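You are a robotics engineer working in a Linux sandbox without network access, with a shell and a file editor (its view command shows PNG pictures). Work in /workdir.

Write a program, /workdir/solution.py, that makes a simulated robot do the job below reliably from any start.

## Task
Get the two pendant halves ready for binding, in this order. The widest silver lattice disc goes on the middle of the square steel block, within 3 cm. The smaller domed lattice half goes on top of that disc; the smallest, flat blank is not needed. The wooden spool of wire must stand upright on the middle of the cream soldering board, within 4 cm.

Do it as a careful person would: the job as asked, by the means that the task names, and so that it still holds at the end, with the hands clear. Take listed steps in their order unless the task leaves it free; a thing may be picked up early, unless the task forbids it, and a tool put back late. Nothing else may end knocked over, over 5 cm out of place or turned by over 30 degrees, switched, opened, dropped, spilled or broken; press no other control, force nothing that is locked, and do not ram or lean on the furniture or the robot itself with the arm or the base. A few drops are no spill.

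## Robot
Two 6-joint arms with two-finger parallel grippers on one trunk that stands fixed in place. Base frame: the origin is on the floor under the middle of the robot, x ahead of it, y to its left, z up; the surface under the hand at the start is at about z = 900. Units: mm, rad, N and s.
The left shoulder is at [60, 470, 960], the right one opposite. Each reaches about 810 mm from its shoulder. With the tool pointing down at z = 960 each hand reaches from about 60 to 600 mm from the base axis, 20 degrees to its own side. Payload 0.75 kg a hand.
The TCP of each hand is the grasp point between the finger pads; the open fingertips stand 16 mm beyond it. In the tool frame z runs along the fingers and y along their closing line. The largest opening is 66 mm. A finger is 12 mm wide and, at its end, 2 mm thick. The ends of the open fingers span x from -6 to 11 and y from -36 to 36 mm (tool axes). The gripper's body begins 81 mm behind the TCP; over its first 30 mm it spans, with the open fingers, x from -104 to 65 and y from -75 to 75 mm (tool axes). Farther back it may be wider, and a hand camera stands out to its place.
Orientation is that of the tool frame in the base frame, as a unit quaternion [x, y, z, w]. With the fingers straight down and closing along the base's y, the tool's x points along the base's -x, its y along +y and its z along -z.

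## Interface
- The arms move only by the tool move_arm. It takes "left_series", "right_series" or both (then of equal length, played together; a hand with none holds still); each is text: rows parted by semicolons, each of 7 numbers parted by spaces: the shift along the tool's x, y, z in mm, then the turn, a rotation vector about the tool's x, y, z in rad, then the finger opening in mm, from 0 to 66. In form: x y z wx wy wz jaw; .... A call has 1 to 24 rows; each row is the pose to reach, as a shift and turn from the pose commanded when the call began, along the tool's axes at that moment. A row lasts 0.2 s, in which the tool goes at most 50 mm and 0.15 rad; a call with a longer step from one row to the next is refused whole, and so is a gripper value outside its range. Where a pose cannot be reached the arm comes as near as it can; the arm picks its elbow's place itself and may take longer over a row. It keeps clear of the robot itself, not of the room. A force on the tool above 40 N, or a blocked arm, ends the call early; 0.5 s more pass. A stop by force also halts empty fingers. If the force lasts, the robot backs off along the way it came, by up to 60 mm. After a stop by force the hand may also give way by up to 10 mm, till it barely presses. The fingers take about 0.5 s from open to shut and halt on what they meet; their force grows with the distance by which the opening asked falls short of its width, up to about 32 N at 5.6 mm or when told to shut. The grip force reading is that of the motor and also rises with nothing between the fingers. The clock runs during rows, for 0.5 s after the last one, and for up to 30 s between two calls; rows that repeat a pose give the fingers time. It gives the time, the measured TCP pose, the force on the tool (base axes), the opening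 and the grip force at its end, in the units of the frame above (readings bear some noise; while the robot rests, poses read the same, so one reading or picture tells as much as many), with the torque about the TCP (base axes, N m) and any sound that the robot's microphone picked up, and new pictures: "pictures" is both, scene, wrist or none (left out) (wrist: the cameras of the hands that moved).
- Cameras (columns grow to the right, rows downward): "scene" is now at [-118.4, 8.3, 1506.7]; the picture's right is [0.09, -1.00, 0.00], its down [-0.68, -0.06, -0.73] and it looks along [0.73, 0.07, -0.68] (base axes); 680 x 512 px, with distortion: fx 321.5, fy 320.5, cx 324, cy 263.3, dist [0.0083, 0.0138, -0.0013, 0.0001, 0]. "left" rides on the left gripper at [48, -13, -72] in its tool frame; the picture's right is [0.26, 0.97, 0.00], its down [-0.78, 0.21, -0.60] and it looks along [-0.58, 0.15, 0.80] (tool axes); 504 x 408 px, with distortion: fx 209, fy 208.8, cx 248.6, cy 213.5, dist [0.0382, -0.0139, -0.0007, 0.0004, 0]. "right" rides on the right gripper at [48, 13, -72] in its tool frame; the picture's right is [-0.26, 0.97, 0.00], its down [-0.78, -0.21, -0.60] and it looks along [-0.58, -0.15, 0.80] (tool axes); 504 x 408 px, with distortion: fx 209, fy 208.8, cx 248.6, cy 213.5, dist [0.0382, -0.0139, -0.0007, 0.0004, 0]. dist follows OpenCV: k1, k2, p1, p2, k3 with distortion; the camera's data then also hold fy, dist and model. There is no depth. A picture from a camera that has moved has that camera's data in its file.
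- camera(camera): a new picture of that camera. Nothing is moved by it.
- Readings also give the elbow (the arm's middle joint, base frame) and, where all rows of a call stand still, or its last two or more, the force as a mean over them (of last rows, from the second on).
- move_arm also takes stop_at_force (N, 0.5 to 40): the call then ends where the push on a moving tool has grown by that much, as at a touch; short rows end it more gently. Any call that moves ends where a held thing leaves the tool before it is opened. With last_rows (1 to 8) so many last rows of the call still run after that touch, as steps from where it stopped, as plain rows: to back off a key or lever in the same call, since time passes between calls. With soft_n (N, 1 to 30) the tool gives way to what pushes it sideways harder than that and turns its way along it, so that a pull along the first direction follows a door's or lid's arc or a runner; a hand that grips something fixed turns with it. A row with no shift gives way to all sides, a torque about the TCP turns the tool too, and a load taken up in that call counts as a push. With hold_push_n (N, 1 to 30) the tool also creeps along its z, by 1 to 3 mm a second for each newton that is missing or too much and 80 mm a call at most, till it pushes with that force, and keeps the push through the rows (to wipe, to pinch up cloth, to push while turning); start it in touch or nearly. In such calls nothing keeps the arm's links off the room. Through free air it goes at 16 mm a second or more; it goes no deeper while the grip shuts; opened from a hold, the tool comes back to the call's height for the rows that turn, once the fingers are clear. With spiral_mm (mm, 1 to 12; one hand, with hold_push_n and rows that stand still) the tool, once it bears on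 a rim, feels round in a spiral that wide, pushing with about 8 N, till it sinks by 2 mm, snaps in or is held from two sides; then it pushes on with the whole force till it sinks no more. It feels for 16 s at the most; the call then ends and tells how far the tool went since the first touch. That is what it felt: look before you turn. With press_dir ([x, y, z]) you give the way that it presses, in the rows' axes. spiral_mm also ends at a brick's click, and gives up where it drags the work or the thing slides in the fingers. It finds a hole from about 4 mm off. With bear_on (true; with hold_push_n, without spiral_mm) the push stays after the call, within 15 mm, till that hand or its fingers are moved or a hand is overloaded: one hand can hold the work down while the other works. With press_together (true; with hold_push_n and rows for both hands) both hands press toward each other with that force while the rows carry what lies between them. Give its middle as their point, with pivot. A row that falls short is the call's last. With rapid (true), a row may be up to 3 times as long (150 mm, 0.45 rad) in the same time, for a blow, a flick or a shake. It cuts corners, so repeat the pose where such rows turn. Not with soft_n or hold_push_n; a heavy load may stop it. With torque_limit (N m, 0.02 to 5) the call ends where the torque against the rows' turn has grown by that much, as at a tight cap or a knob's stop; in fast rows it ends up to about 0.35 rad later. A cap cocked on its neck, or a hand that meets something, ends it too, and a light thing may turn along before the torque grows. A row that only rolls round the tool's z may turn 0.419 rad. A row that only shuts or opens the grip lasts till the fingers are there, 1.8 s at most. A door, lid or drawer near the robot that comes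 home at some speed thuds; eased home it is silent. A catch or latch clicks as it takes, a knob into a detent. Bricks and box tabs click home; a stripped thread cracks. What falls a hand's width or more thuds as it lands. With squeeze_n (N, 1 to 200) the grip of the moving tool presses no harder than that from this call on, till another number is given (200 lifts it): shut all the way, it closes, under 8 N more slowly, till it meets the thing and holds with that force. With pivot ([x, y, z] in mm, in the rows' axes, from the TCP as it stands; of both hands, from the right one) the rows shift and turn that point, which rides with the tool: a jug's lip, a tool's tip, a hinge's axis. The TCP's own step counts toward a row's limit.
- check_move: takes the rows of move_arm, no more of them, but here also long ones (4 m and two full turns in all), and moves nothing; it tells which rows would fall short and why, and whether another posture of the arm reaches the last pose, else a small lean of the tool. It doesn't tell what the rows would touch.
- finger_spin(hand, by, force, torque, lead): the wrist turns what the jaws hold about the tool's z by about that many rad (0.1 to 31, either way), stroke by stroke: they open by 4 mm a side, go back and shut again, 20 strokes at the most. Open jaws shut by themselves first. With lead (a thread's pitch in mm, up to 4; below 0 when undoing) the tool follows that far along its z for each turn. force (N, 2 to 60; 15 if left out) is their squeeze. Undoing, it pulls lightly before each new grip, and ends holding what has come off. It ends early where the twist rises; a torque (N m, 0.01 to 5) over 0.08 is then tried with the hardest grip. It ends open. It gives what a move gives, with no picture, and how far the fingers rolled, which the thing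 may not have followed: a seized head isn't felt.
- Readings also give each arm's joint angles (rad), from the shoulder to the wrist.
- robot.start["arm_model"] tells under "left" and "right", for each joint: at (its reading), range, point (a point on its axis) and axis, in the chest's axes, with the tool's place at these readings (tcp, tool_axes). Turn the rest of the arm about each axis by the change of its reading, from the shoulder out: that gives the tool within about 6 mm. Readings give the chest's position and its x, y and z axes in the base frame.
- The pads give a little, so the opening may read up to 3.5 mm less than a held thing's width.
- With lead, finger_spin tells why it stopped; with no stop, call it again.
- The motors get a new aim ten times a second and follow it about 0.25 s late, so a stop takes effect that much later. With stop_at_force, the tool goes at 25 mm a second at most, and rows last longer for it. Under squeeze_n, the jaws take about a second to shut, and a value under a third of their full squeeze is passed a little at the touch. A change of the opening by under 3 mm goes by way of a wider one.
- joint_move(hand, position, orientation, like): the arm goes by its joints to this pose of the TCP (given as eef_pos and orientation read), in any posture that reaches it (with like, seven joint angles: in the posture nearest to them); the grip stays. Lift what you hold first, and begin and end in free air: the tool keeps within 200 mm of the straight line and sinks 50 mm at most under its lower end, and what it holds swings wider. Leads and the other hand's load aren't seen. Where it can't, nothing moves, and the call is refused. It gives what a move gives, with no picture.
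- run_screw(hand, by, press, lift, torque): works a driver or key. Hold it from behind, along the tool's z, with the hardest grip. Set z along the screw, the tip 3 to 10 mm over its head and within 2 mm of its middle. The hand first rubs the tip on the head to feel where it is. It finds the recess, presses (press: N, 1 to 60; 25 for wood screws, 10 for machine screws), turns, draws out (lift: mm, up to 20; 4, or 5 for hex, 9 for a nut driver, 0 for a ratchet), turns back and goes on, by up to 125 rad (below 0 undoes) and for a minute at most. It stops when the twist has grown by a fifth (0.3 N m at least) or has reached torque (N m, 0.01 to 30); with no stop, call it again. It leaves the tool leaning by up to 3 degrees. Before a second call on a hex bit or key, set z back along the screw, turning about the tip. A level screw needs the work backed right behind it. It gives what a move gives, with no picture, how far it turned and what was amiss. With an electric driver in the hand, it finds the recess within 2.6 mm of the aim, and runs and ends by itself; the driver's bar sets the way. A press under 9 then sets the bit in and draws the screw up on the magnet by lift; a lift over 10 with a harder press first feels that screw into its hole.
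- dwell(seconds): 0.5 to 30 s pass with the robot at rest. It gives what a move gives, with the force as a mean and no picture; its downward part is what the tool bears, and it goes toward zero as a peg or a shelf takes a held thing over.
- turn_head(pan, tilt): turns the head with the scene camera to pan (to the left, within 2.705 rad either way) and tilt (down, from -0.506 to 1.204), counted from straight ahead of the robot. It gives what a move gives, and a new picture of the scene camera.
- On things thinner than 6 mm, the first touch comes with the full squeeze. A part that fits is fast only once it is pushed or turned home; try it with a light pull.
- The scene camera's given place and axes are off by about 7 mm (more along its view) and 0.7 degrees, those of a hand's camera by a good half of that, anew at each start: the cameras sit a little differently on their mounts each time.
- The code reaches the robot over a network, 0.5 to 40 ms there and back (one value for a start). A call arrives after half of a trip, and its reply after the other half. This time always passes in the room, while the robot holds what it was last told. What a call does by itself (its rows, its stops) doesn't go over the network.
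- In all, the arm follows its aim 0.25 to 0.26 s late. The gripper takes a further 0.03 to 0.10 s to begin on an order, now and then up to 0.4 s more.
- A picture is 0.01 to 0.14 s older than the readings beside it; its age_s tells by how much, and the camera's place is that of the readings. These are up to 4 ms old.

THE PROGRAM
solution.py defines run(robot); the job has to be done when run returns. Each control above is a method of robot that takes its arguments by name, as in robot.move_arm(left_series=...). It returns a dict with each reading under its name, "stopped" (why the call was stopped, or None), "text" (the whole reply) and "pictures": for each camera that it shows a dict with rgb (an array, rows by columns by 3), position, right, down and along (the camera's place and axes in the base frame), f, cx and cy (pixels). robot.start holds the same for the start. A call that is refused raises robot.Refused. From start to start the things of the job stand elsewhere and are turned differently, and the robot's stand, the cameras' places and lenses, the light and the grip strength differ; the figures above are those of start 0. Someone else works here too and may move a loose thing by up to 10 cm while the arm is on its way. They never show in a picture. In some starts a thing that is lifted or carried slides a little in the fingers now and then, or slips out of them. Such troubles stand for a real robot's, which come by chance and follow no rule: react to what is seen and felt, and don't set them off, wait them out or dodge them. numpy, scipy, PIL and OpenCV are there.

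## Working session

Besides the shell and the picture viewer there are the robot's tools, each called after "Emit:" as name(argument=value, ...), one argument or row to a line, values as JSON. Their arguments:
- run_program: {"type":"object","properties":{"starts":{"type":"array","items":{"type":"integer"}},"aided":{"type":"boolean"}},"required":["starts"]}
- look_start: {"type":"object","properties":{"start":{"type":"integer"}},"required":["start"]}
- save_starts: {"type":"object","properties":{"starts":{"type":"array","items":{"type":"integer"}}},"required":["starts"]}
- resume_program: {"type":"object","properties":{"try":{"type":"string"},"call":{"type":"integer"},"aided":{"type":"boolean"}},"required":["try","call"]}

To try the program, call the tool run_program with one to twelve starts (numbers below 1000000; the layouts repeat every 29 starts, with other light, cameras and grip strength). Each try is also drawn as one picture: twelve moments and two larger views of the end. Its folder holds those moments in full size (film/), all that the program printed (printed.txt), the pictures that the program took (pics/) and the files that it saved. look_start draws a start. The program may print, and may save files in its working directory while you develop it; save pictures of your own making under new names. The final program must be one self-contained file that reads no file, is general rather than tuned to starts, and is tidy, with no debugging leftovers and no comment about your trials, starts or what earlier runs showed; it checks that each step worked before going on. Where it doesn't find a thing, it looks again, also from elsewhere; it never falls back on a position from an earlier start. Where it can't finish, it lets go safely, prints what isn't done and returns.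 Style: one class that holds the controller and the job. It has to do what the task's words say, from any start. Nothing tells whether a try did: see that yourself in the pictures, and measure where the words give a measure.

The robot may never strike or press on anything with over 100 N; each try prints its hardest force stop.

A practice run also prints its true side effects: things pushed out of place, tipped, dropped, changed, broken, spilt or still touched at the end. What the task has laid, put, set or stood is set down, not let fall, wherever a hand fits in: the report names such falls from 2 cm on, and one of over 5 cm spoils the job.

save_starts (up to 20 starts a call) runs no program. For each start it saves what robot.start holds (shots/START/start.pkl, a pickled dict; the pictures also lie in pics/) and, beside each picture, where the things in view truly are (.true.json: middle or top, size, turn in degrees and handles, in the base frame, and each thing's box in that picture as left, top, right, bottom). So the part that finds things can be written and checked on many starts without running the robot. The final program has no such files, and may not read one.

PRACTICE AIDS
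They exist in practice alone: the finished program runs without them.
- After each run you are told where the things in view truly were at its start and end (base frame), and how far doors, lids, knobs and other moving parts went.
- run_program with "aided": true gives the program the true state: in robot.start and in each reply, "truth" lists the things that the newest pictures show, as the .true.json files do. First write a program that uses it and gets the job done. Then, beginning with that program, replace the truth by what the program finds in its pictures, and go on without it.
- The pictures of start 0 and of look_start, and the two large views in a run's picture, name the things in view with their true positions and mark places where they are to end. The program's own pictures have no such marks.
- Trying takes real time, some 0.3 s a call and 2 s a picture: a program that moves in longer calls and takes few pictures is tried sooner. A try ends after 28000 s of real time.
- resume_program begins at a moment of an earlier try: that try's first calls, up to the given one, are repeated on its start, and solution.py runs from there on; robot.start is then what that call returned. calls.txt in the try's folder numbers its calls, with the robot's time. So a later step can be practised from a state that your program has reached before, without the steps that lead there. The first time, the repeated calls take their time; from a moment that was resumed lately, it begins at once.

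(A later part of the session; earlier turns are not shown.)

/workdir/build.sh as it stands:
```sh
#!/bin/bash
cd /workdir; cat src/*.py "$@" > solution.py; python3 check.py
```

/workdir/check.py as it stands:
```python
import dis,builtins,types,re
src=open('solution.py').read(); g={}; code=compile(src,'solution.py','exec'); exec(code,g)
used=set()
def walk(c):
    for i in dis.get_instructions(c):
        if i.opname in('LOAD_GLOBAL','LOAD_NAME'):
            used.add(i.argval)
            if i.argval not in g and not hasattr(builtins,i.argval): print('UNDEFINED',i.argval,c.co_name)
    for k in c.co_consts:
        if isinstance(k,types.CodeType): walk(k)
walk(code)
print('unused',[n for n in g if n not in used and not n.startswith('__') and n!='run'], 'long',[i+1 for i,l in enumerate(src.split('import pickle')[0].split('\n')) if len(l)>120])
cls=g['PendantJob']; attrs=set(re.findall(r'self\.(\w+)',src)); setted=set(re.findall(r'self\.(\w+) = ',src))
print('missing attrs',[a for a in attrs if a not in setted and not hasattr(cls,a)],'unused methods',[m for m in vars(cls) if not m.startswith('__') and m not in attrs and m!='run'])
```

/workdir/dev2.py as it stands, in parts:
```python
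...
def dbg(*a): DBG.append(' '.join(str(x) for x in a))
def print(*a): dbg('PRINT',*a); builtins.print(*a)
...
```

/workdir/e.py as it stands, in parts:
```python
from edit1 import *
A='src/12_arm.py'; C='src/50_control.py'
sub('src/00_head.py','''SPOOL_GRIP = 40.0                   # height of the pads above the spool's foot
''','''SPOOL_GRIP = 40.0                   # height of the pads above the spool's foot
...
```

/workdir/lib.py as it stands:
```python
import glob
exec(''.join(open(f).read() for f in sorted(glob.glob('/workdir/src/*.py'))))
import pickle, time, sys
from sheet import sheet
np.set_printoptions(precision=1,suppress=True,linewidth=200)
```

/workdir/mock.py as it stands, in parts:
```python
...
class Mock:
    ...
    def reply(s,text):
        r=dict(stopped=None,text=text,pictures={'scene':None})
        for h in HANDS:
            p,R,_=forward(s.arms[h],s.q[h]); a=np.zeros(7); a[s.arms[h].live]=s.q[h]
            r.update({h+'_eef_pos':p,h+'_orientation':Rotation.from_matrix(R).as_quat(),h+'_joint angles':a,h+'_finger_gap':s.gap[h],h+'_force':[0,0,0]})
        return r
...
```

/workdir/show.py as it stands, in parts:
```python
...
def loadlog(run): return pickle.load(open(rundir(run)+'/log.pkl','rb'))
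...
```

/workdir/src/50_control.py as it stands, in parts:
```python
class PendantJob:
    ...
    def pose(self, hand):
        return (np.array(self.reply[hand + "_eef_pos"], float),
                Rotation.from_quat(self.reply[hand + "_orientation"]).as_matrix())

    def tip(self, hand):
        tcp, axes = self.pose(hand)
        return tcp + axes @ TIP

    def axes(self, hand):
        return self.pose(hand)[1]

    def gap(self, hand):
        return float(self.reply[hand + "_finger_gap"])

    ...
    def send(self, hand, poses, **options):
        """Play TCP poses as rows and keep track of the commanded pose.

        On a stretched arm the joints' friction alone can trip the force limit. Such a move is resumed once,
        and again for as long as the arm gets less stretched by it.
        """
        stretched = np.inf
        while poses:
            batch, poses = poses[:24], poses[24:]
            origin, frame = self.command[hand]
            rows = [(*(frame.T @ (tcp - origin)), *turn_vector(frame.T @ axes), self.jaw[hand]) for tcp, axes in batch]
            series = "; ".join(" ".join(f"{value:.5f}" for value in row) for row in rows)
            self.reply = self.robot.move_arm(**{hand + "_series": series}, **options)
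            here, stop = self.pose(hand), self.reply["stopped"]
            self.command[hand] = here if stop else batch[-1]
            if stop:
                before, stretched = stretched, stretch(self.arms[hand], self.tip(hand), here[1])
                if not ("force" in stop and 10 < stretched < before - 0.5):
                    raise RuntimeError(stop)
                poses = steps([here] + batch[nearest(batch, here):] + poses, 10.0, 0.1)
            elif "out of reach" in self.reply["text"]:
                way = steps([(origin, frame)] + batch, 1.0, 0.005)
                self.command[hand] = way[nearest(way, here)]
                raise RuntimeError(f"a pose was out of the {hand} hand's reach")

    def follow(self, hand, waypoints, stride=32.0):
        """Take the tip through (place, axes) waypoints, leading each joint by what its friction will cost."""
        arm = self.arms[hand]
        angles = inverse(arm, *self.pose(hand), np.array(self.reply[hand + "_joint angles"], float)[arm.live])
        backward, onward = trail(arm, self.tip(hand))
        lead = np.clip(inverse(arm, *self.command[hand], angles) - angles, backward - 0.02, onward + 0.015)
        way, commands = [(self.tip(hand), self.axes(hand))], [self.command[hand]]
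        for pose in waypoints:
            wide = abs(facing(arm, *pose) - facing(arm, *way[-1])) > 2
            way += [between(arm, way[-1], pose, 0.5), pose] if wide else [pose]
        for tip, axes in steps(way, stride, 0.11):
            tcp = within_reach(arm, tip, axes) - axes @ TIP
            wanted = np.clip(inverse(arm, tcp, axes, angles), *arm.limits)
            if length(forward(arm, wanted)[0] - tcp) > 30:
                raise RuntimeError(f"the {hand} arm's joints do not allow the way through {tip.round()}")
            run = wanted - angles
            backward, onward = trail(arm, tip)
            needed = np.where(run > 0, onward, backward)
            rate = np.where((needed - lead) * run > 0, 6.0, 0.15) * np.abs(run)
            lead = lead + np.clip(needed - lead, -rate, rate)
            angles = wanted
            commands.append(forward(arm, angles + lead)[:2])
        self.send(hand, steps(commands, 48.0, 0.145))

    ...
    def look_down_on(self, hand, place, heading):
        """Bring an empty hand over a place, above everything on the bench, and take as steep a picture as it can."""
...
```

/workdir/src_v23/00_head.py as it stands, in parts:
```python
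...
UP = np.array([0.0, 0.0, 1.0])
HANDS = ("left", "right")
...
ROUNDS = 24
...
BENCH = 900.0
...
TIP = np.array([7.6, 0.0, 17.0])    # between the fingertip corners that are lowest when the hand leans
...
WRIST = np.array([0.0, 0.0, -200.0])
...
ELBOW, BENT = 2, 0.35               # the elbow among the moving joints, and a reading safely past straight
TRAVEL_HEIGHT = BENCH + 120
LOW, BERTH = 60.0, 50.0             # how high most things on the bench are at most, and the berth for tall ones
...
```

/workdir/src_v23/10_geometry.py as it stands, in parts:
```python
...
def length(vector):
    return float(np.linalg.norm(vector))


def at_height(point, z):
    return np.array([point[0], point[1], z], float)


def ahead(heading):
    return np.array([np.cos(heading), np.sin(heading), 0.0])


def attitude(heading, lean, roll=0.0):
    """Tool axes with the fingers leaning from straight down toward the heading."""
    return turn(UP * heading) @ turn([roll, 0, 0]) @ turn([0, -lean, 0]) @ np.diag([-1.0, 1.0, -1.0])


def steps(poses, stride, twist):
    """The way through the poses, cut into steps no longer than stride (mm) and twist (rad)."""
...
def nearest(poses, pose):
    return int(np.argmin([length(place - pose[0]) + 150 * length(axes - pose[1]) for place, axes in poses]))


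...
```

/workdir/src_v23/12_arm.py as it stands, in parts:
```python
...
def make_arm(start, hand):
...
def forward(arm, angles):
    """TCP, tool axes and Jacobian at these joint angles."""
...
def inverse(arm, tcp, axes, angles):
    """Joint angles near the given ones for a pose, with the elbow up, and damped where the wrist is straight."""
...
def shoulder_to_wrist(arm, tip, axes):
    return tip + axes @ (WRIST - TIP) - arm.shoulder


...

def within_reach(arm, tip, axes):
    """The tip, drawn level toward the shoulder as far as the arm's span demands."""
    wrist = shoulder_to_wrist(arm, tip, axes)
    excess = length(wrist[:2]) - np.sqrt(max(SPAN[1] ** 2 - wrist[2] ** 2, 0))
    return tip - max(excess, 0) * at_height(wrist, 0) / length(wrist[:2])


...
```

```bash
cd /workdir && python3 - <<'EOF'
from show import *
L=loadlog('42:226'); arm=make_arm(L[0][2],'left'); np.set_printoptions(precision=2)
print(arm.points.round(0).tolist(), arm.limits)
for i,(tag,x,r) in enumerate(L[:48]):
    if 'left_series' in x.get('kw',{}) and (r['stopped'] or 'park' not in tag):
        R=Rotation.from_quat(r['left_orientation']).as_matrix(); tip=np.array(r['left_eef_pos'])+R@TIP
        print(i,tag[9:32],tip.round().astype(int),'ln',round(np.arccos(-R[2,2]),2),'sp',round(length(shoulder_to_wrist(arm,tip,R))),np.round(r['left_force']).astype(int),np.array(r['left_joint angles'])[[1,3,5]],'STOP' if r['stopped'] else '')
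print([r['text'][:400] for t,x,r in L if r.get('stopped')][0])
EOF
grep -E "plan_grip|find_spool|T bind" runs/042_start226/debug.txt | grep -v None | sed 's/  */ /g' | cut -c1-90 | uniq | awk 'NR<3 || /find|T b/'
```

```text
[[60.0, 470.0, 912.0], [60.0, 470.0, 960.0], [129.0, 386.0, 1246.0], [255.0, 234.0, 1283.0], [317.0, 159.0, 1301.0], [316.0, 160.0, 1196.0]] [[-3.   -1.77  0.08 -3.   -1.78 -3.  ]
 [ 3.    1.17  3.06  3.    2.15  3.  ]]
6 sight_spool/look_down_o [ 532  148 1037] ln 0.55 sp 536 [-18  12  -7] [0.38 1.16 1.06] 
7 sight_spool/look_down_o [ 614   62 1004] ln 0.78 sp 579 [-25  18  -6] [0.72 0.8  0.85] 
9 examine_spool/follow [672  22 994] ln 1.12 sp 582 [-27  18  -2] [0.86 0.76 0.4 ] 
11 surround_spool/reach/fo [681  11 944] ln 1.15 sp 582 [-14  10   3] [0.96 0.75 0.28] 
12 surround_spool/reach/fo [680  11 938] ln 1.14 sp 583 [-24  21   0] [0.97 0.75 0.29] 
13 surround_spool/reach/fo [678   9 938] ln 1.13 sp 583 [-7  6 -5] [0.97 0.74 0.3 ] 
14 surround_spool/reach/fo [694   4 916] ln 1.13 sp 596 [-31  24   0] [1.11 0.55 0.37] 
15 surround_spool/reach/fo [694   4 916] ln 1.12 sp 597 [ 13 -11   0] [1.11 0.54 0.37] STOP
16 surround_spool/reach/fo [695  -2 933] ln 1.15 sp 600 [-29  23   0] [1.13 0.46 0.41] 
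17 grasp/set_jaw [695  -3 932] ln 1.15 sp 600 [-14  13   1] [1.13 0.46 0.4 ] 
18 carry/reach/follow [692  -1 948] ln 1.15 sp 599 [-27  22   0] [1.09 0.49 0.42] STOP
19 carry/reach/follow [691  -2 954] ln 1.16 sp 599 [-24  18  -2] [1.08 0.5  0.41] STOP
20 recover/set_jaw [691  -2 955] ln 1.16 sp 598 [-17  13  -1] [1.08 0.5  0.41] 
21 put_back/sink/nudge [692  -3 957] ln 1.17 sp 599 [-32  24  -2] [1.09 0.48 0.41] 
22 put_back/sink/nudge [693  -3 955] ln 1.17 sp 600 [-11   8   3] [1.09 0.48 0.4 ] 
23 put_back/sink/nudge [693  -3 952] ln 1.17 sp 599 [ 8 -6  5] [1.09 0.49 0.39] 
24 put_back/sink/nudge [694  -3 950] ln 1.18 sp 599 [ 8 -6  6] [1.09 0.5  0.38] 
25 put_back/sink/nudge [694  -3 943] ln 1.17 sp 599 [-14  10   3] [1.1  0.5  0.38] 
26 put_back/sink/nudge [695  -2 942] ln 1.18 sp 598 [-1  1  5] [1.1  0.51 0.36] 
27 put_back/sink/nudge [695  -2 936] ln 1.17 sp 598 [ 8 -8  6] [1.11 0.51 0.35] 
28 put_back/sink/nudge [696  -2 935] ln 1.17 sp 598 [ 8 -7  5] [1.11 0.52 0.35] 
29 put_back/sink/nudge [696  -2 935] ln 1.18 sp 598 [ 8 -5  5] [1.11 0.52 0.34] 
30 put_back/sink/nudge [696  -2 933] ln 1.18 sp 598 [ 14 -10   8] [1.11 0.52 0.34] 
31 put_back/sink/nudge [696  -2 933] ln 1.18 sp 598 [ 17 -14   6] [1.11 0.53 0.33] 
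32 put_back/sink/nudge [696  -3 933] ln 1.19 sp 597 [ 30 -23   6] [1.11 0.54 0.31] 
33 put_back/sink/nudge [696  -3 932] ln 1.19 sp 597 [ 30 -24   7] [1.1  0.54 0.3 ] 
34 put_back/sink/nudge [696  -3 933] ln 1.2 sp 596 [ 30 -22   7] [1.1  0.55 0.29] 
35 put_back/sink/nudge [695  -2 933] ln 1.18 sp 596 [-14  11   0] [1.1  0.55 0.31] 
36 put_back/release/set_ja [695  -1 932] ln 1.18 sp 596 [ 6 -6  4] [1.1  0.55 0.32] 
37 release/reach/follow [691   1 928] ln 1.17 sp 591 [-28  23   0] [1.06 0.63 0.28] STOP
38 release/reach/follow [690   1 926] ln 1.17 sp 591 [ 2 -2  1] [1.06 0.64 0.27] STOP
43 sight_spool/look_down_o [ 533  150 1052] ln 0.58 sp 536 [-18  12  -8] [0.35 1.17 1.04] 
44 sight_spool/look_down_o [ 615   66 1025] ln 0.81 sp 579 [-24  17  -8] [0.69 0.79 0.85] 
46 examine_spool/follow [ 675   23 1012] ln 1.15 sp 584 [-28  19  -4] [0.85 0.74 0.4 ] 
time: 173.6
left_eef_pos: [683.7, 10.8, 930.5]
left_orientation: [0.277, 0.799, -0.148, 0.512]
left_force: [13.4, -11.1, 0.5]
left_torque: [0.3, 0.17, 0.03]
left_finger_gap: 66.0
left_grip_force: 0.1
left_joint angles: [0.641, 1.108, 0.0, 0.541, -0.065, 0.368, 0.017]
left_elbow: [297.0, 294.0, 1040.1]
right_eef_pos: [221.3, -726.3, 1142.6]
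right_orientation: [0.484, 0.875, -0.001, -0.004]
right_fo
 * plan_grip spool left cost - lean 1.15 head -0.64 -1.90
 * plan_grip spool left cost - lean 1.15 head -0.64 -1.12
 * find_spool [704.6 -5.8 904.3] tilt [ 1.6 -0.9] seen 0.61 score 2.07
 * find_spool [701.3 -4. 904.1] tilt [ 0.8 -2.9] seen 0.56 score 2.07
 T binding w [703.0, 4.0, 940.0] 0
 T binding w [702.0, 3.0, 947.0] 1
 T binding w [704.0, 2.0, 944.0] 2
 T binding w [705.0, 2.0, 936.0] 1
 T binding w [707.0, 3.0, 929.0] 2
 T binding w [707.0, 3.0, 925.0] 2
 * find_spool [710.6 -1.9 902.8] tilt [ 1.2 -2.1] seen 0.76 score 2.33
 * find_spool [704.6 0.2 904.3] tilt [ 0.6 -2.4] seen 0.48 score 1.34
 T binding w [709.0, 6.0, 925.0] 0
 T binding w [696.0, 15.0, 925.0] 0
```

```bash
cd /workdir && head -4 hook_res.py > hook_far.py && cat >> hook_far.py <<'EOF'
def hook(j,R):
    global ROUNDS; ROUNDS=0
    h='left'; arm=j.arms[h]; j.parked=dict.fromkeys(HANDS,True)
    j.look_down_on(h,np.array([680.,20,925]),-0.63); ax=attitude(-0.63,1.15); a=ahead(-0.63)
    far=within_reach(arm,at_height(arm.shoulder+900*a,995),ax); near=far-45*a+20*UP
    def go(p,mode):
        n=len(R.log)
        try:
            if mode=='joint':
                tcp=p-ax@TIP; j.reply=R.joint_move(hand=h,position=tcp.tolist(),orientation=Rotation.from_matrix(ax).as_quat().tolist(),like=j.reply[h+'_joint angles']); j.command[h]=j.pose(h) if j.reply['stopped'] else (tcp,ax)
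            else: j.follow(h,[(p,ax)],mode)
        except (RuntimeError,R.Refused) as e: pass
        return f"stops {sum(bool(r['stopped']) for _,_,r in R.log[n:])} miss {(j.tip(h)-p).round()} span {length(shoulder_to_wrist(arm,j.tip(h),j.axes(h))):.0f} F {length(j.reply[h+'_force']):.0f}"
    go(near,8.0)
    for mode in (10.0,4.0,2.0,1.0,'joint'):
        dbg('EXP',mode,'out',go(far,mode)); dbg('EXP',mode,'in',go(near,mode)); go(near,8.0)
EOF
bash build.sh dev2.py hook_far.py
```

```text
unused ['NAMES', 'hook'] long []
missing attrs [] unused methods []
```

Emit:
resume_program(
  try="041_start226",
  call=89,
  aided=true,
)

```text
start 226: the program ran to its end; ended at 226 s after 54 calls; force stops 40, the hardest at 40 N; side effects: none; picture: runs/043_start226/film.png
truly, at the start (base frame, mm): part-formed pendant half middle [335.0, 153.0, 902.0], turned -178.0 degrees; steel bench block top [563.0, 192.0, 920.0], turned -14.0 degrees; finished pendant half middle [379.0, 62.0, 904.0], turned -80.0 degrees; binding wire spool middle [628.0, -28.0, 925.0], turned 42.0 degrees; soldering board top [352.0, -102.0, 914.0], turned -16.0 degrees; soldering board middle [352.0, -102.0, 907.0], turned -14.0 degrees; steel bench block middle [563.0, 192.0, 910.0], turned -8.0 degrees; medium doming die middle [560.0, 320.0, 926.0], turned -90.0 degrees; silver ring middle [578.0, -263.0, 906.0], turned -90.0 degrees; silver ring middle [570.0, -287.0, 906.0], turned -90.0 degrees; parts dish middle [590.0, -280.0, 909.0], turned -90.0 degrees; silver ring middle [602.0, -263.0, 906.0], turned -90.0 degrees; silver ring middle [590.0, -301.0, 906.0], turned -90.0 degrees; silver ring middle [610.0, -286.0, 906.0], turned -90.0 degrees
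truly, at the end (base frame, mm): part-formed pendant half middle [565.0, 190.0, 922.0], turned -149.0 degrees; steel bench block top [563.0, 192.0, 920.0], turned -14.0 degrees; finished pendant half middle [567.0, 193.0, 926.0], turned -58.0 degrees; binding wire spool middle [704.0, 0.0, 925.0], turned 41.0 degrees; soldering board top [352.0, -102.0, 914.0], turned -16.0 degrees; nail brush middle [512.0, -750.0, 917.0], turned -90.0 degrees; smallest ball punch middle [560.0, 724.0, 950.0], turned -90.0 degrees; slim ball punch middle [560.0, 672.0, 951.0], turned -90.0 degrees; smaller ball punch middle [560.0, 620.0, 952.0], turned -90.0 degrees; small ball punch middle [560.0, 568.0, 953.0], turned -90.0 degrees; punch rack middle [560.0, 620.0, 920.0], turned -90.0 degrees; medium ball punch middle [560.0, 516.0, 955.0], turned -90.0 degrees
truly, parts that move: chain-nose pliers handle turns from 0 (shut) to 28 (open) degrees: 0 at the start, 0 to 0 on the way, 0 at the end
Not done: placing the disc, placing the dome, placing the spool
```

```bash
cd /workdir && grep EXP runs/043_start226/debug.txt; cp final_v23.py solution.py
```

```text
EXP 10.0 out stops 0 miss [ -0.   3. -18.] span 599 F 38
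EXP 10.0 in stops 2 miss [ 30. -21. -42.] span 592 F 21
EXP 4.0 out stops 0 miss [ 1. -1. -4.] span 601 F 37
EXP 4.0 in stops 2 miss [ 36. -25. -20.] span 598 F 36
EXP 2.0 out stops 0 miss [ 2.  0. -4.] span 600 F 38
EXP 2.0 in stops 3 miss [ 36. -26.  -9.] span 599 F 34
EXP 1.0 out stops 0 miss [ 3.  1. -4.] span 602 F 14
EXP 1.0 in stops 3 miss [ 38. -24. -24.] span 599 F 31
EXP joint out stops 0 miss [ -1.   1. -14.] span 599 F 36
EXP joint in stops 1 miss [ 28. -20. -55.] span 591 F 38
```

```bash
cd /workdir && python3 - <<'EOF'
p='src/12_arm.py'; s=open(p).read()
s=s.replace('''def within_reach(arm, tip, axes):''','''def slacken(arm, angles, axes):
    """TCP poses that draw a straight arm in: up by the shoulder alone, then down again by the elbow alone."""
    poses = [forward(arm, angles + [0, lift, bend, 0, 0, 0]) for lift, bend in SLACKENING]
    return [(tcp + (turned - axes) @ WRIST, axes) for tcp, turned, _ in poses]


def within_reach(arm, tip, axes):''')
open(p,'w').write(s)
p='src/00_head.py'; s=open(p).read()
s=s.replace('''TRAVEL_HEIGHT = BENCH + 120''','''SLACKENING = ((-0.18, -0.01), (-0.12, 0.0), (-0.12, 0.21))  # changes of the shoulder's and the elbow's readings
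TRAVEL_HEIGHT = BENCH + 120''')
open(p,'w').write(s)
p='src/50_control.py'; s=open(p).read()
s=s.replace('''    def gap(self, hand):''','''    def angles(self, hand):
        """The moving joints' angles that give the measured pose in the arm's model."""
        arm = self.arms[hand]
        return inverse(arm, *self.pose(hand), np.array(self.reply[hand + "_joint angles"], float)[arm.live])

    def gap(self, hand):''')
s=s.replace('''        arm = self.arms[hand]
        angles = inverse(arm, *self.pose(hand), np.array(self.reply[hand + "_joint angles"], float)[arm.live])
        backward''','''        arm, angles = self.arms[hand], self.angles(hand)
        backward''')
s=s.replace('''                poses = steps([here] + batch[nearest(batch, here):] + poses, 10.0, 0.1)
''','''                way = [here] + (slacken(self.arms[hand], self.angles(hand), here[1]) if stretched > 36 else [])
                poses = batch[nearest(batch, here):] + poses
                poses = steps(way + poses[nearest(poses, way[-1]):], 10.0, 0.1)
''')
s=s.replace('''        and again for as long as the arm gets less stretched by it.
''','''        and again for as long as the arm gets less stretched by it; an arm that is almost straight is slackened first.
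''')
open(p,'w').write(s)
EOF
bash build.sh; bash build.sh dev2.py hook_res.py
cat > t74.py <<'EOF'
from show import *
L=loadlog(sys.argv[1]); np.set_printoptions(precision=2)
for i,(tag,x,r) in enumerate(L):
  for h in HANDS:
    if h+'_series' in x.get('kw',{}):
        arm=make_arm(L[0][2],h); R=Rotation.from_quat(r[h+'_orientation']).as_matrix(); tip=np.array(r[h+'_eef_pos'])+R@TIP; sp=length(shoulder_to_wrist(arm,tip,R))
        if sp>580 or r['stopped'] or 'carry' in tag: print(i,h[0],tag[9:27],tip.round().astype(int),'ln',round(np.arccos(-R[2,2]),2),'sp',round(sp),np.round(r[h+'_force']).astype(int),round(r[h+'_finger_gap']),'STOP' if r['stopped'] else '')
EOF
```

```text
unused [] long []
missing attrs [] unused methods []
unused ['NAMES', 'hook'] long []
missing attrs [] unused methods []
```

Emit:
resume_program(
  try="041_start226",
  call=89,
  aided=true,
)

```text
start 226: the program ran to its end; ended at 218 s after 36 calls; force stops 15, the hardest at 40 N; side effects: none; picture: runs/044_start226/film.png
truly, at the start (base frame, mm): part-formed pendant half middle [335.0, 153.0, 902.0], turned -178.0 degrees; steel bench block top [563.0, 192.0, 920.0], turned -14.0 degrees; finished pendant half middle [379.0, 62.0, 904.0], turned -80.0 degrees; binding wire spool middle [628.0, -28.0, 925.0], turned 42.0 degrees; soldering board top [352.0, -102.0, 914.0], turned -16.0 degrees; soldering board middle [352.0, -102.0, 907.0], turned -14.0 degrees; steel bench block middle [563.0, 192.0, 910.0], turned -8.0 degrees; medium doming die middle [560.0, 320.0, 926.0], turned -90.0 degrees; silver ring middle [578.0, -263.0, 906.0], turned -90.0 degrees; silver ring middle [570.0, -287.0, 906.0], turned -90.0 degrees; parts dish middle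 [590.0, -280.0, 909.0], turned -90.0 degrees; silver ring middle [602.0, -263.0, 906.0], turned -90.0 degrees; silver ring middle [590.0, -301.0, 906.0], turned -90.0 degrees; silver ring middle [610.0, -286.0, 906.0], turned -90.0 degrees
truly, at the end (base frame, mm): part-formed pendant half middle [565.0, 190.0, 922.0], turned -149.0 degrees; steel bench block top [563.0, 192.0, 920.0], turned -14.0 degrees; finished pendant half middle [567.0, 193.0, 926.0], turned -58.0 degrees; binding wire spool middle [704.0, 0.0, 925.0], turned 41.0 degrees; soldering board top [352.0, -102.0, 914.0], turned -16.0 degrees; nail brush middle [512.0, -750.0, 917.0], turned -90.0 degrees; smallest ball punch middle [560.0, 724.0, 950.0], turned -90.0 degrees; slim ball punch middle [560.0, 672.0, 951.0], turned -90.0 degrees; smaller ball punch middle [560.0, 620.0, 952.0], turned -90.0 degrees; small ball punch middle [560.0, 568.0, 953.0], turned -90.0 degrees; punch rack middle [560.0, 620.0, 920.0], turned -90.0 degrees; medium ball punch middle [560.0, 516.0, 955.0], turned -90.0 degrees
truly, parts that move: gas knob turns from 0 (shut) to 90 (open) degrees: 0 at the start, 0 to 0 on the way, 0 at the end; spark button slides from 0 (shut) to 5 (open) mm: -0 at the start, -0 to -0 on the way, -0 at the end; chain-nose pliers handle turns from 0 (shut) to 28 (open) degrees: 0 at the start, 0 to 0 on the way, 0 at the end
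Trouble: the fingers do not reach around the spool.
Trouble: stopped in row 19 (left hand): the force on the tool passed its limit at 40 N (the readings are from after the stop); the commanded pose is now the measured one.
Trouble: stopped in row 7 (left hand): the force on the tool passed its limit at 40 N (the readings are from after the stop); the commanded pose is now the measured one.
Not done: placing the spool
```

```bash
cd /workdir && python3 t74.py 44:226 | head -40
```

```text
9 l examine_spool/foll [672  22 994] ln 1.12 sp 582 [-27  20  -3] 66 
11 l surround_spool/rea [690   6 928] ln 1.11 sp 596 [-30  25   0] 66 
12 l surround_spool/rea [689   4 920] ln 1.09 sp 597 [-24  21   1] 66 
13 l surround_spool/rea [691   3 933] ln 1.11 sp 599 [-6  4  2] 66 
14 l surround_spool/rea [697   4 922] ln 1.14 sp 599 [-28  21   2] 66 
15 l surround_spool/rea [696   3 920] ln 1.13 sp 599 [-10   8   2] 66 
16 l surround_spool/rea [693   1 917] ln 1.12 sp 599 [ 3 -2  2] 66 
17 l survey/park/follow [691   1 938] ln 1.13 sp 598 [ 4 -3  5] 66 STOP
18 l survey/park/follow [686   5 930] ln 1.09 sp 596 [-27  20   2] 66 STOP
19 l survey/park/follow [683   7 930] ln 1.07 sp 595 [ 4 -4  4] 66 STOP
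20 l survey/park/follow [679  10 930] ln 1.05 sp 593 [-17  12   1] 66 STOP
21 l survey/park/follow [675  12 936] ln 1.03 sp 592 [ 7 -5  5] 66 STOP
22 l survey/park/follow [670  16 936] ln 1.0 sp 590 [-28  21   0] 66 STOP
23 l survey/park/follow [665  19 936] ln 0.98 sp 588 [-28  19  -2] 66 STOP
25 l survey/park/follow [ 675    6 1035] ln 1.16 sp 599 [ 1 -1  2] 66 STOP
26 l survey/park/follow [ 670   11 1026] ln 1.13 sp 594 [-30  22  -7] 66 STOP
27 l survey/park/follow [ 665   15 1028] ln 1.1 sp 592 [-23  17  -3] 66 STOP
28 l survey/park/follow [ 660   18 1030] ln 1.08 sp 591 [-28  21  -6] 66 STOP
29 l survey/park/follow [ 656   21 1032] ln 1.07 sp 589 [-1  0  4] 66 STOP
30 l survey/park/follow [ 651   25 1034] ln 1.04 sp 588 [-4  2  3] 66 STOP
32 l survey/park/follow [ 656   27 1042] ln 1.1 sp 583 [-27  20  -6] 66 STOP
33 l survey/park/follow [ 658   23 1040] ln 1.11 sp 585 [-8  5  0] 66 STOP
```

```bash
cd /workdir && ls && diff -r src src_v23; wc -l src/*.py; cat build.sh
```

```text
__pycache__
base_exp.py
blocks.pkl
blocks_src.npy
blocks_src_v22.npy
boards.pkl
boards_both.npy
boards_old.npy
boards_src.npy
boards_src_v22.npy
boards_top.npy
brief.sh
build.sh
check.py
dev1.py
dev2.py
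e.py
e1.py
e2.py
e3.py
e4.py
e5.py
edit1.py
final_v22.py
final_v23.py
geo.py
hook_back.py
hook_drop.py
hook_far.py
hook_flip.py
hook_rel.py
hook_res.py
hook_tip.py
hook_tip2.py
hook_x.py
kin.py
leads.npy
leads2.npy
lib.py
lying.pkl
m1.txt
m2.txt
mkres.py
mock.py
mont.py
old_rim.py
pics
q1.py
q2.py
q3.py
q4.py
q5.py
q6.py
q7.py
q8.py
q9.py
rims0.npy
rims1.npy
rims_src.npy
rims_src_v22.npy
runs
sheet.py
shots
show.py
sinks.py
slabviews.pkl
slides.py
solution.py
src
src_v10
src_v11
src_v12
src_v13
src_v14
src_v15
src_v16
src_v17
src_v18
src_v19
src_v20
src_v21
src_v22
src_v23
src_v9
start0
starts.pkl
summ.py
t1.py
t10.py
t11.py
t12.py
t13.py
t14.py
t15.py
t16.py
t17.py
t18.py
t19.py
t2.py
t20.py
t21.py
t22.py
t23.py
t24.py
t25.py
t26.py
t27.py
t28.py
t29.py
t3.py
t30.py
t31.py
t32.py
t33.py
t34.py
t35.py
t36.py
t37.py
t38.py
t39.py
t4.py
t40.py
t41.py
t42.py
t43.py
t44.py
t45.py
t46.py
t47.py
t48.py
t49.py
t5.py
t50.py
t51.py
t52.py
t53.py
t54.py
t6.py
t60.py
t61.py
t62.py
t63.py
t64.py
t65.py
t66.py
t67.py
t68.py
t69.py
t7.py
t70.py
t71.py
t72.py
t73.py
t74.py
t8.py
t9.py
v
vis.py
diff -r src/00_head.py src_v23/00_head.py
53d52
< SLACKENING = ((-0.18, -0.01), (-0.12, 0.0), (-0.12, 0.21))  # changes of the shoulder's and the elbow's readings
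diff -r src/12_arm.py src_v23/12_arm.py
63,68d62
< def slacken(arm, angles, axes):
<     """TCP poses that draw a straight arm in: up by the shoulder alone, then down again by the elbow alone."""
<     poses = [forward(arm, angles + [0, lift, bend, 0, 0, 0]) for lift, bend in SLACKENING]
<     return [(tcp + (turned - axes) @ WRIST, axes) for tcp, turned, _ in poses]
< 
< 
diff -r src/50_control.py src_v23/50_control.py
42,46d41
<     def angles(self, hand):
<         """The moving joints' angles that give the measured pose in the arm's model."""
<         arm = self.arms[hand]
<         return inverse(arm, *self.pose(hand), np.array(self.reply[hand + "_joint angles"], float)[arm.live])
< 
70c65
<         and again for as long as the arm gets less stretched by it; an arm that is almost straight is slackened first.
---
>         and again for as long as the arm gets less stretched by it.
85,87c80
<                 way = [here] + (slacken(self.arms[hand], self.angles(hand), here[1]) if stretched > 36 else [])
<                 poses = batch[nearest(batch, here):] + poses
<                 poses = steps(way + poses[nearest(poses, way[-1]):], 10.0, 0.1)
---
>                 poses = steps([here] + batch[nearest(batch, here):] + poses, 10.0, 0.1)
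95c88,89
<         arm, angles = self.arms[hand], self.angles(hand)
---
>         arm = self.arms[hand]
>         angles = inverse(arm, *self.pose(hand), np.array(self.reply[hand + "_joint angles"], float)[arm.live])
554d547
<         self.examined = [seen for seen in self.examined if seen.kind != grip.name]
   57 src/00_head.py
  103 src/10_geometry.py
  262 src/12_arm.py
   37 src/15_fingers.py
   77 src/18_outline.py
   54 src/20_rim.py
   55 src/22_slab.py
  100 src/24_spool.py
  108 src/30_scene.py
  613 src/50_control.py
    4 src/90_run.py
 1470 total
#!/bin/bash
cd /workdir; cat src/*.py "$@" > solution.py; python3 check.py
```

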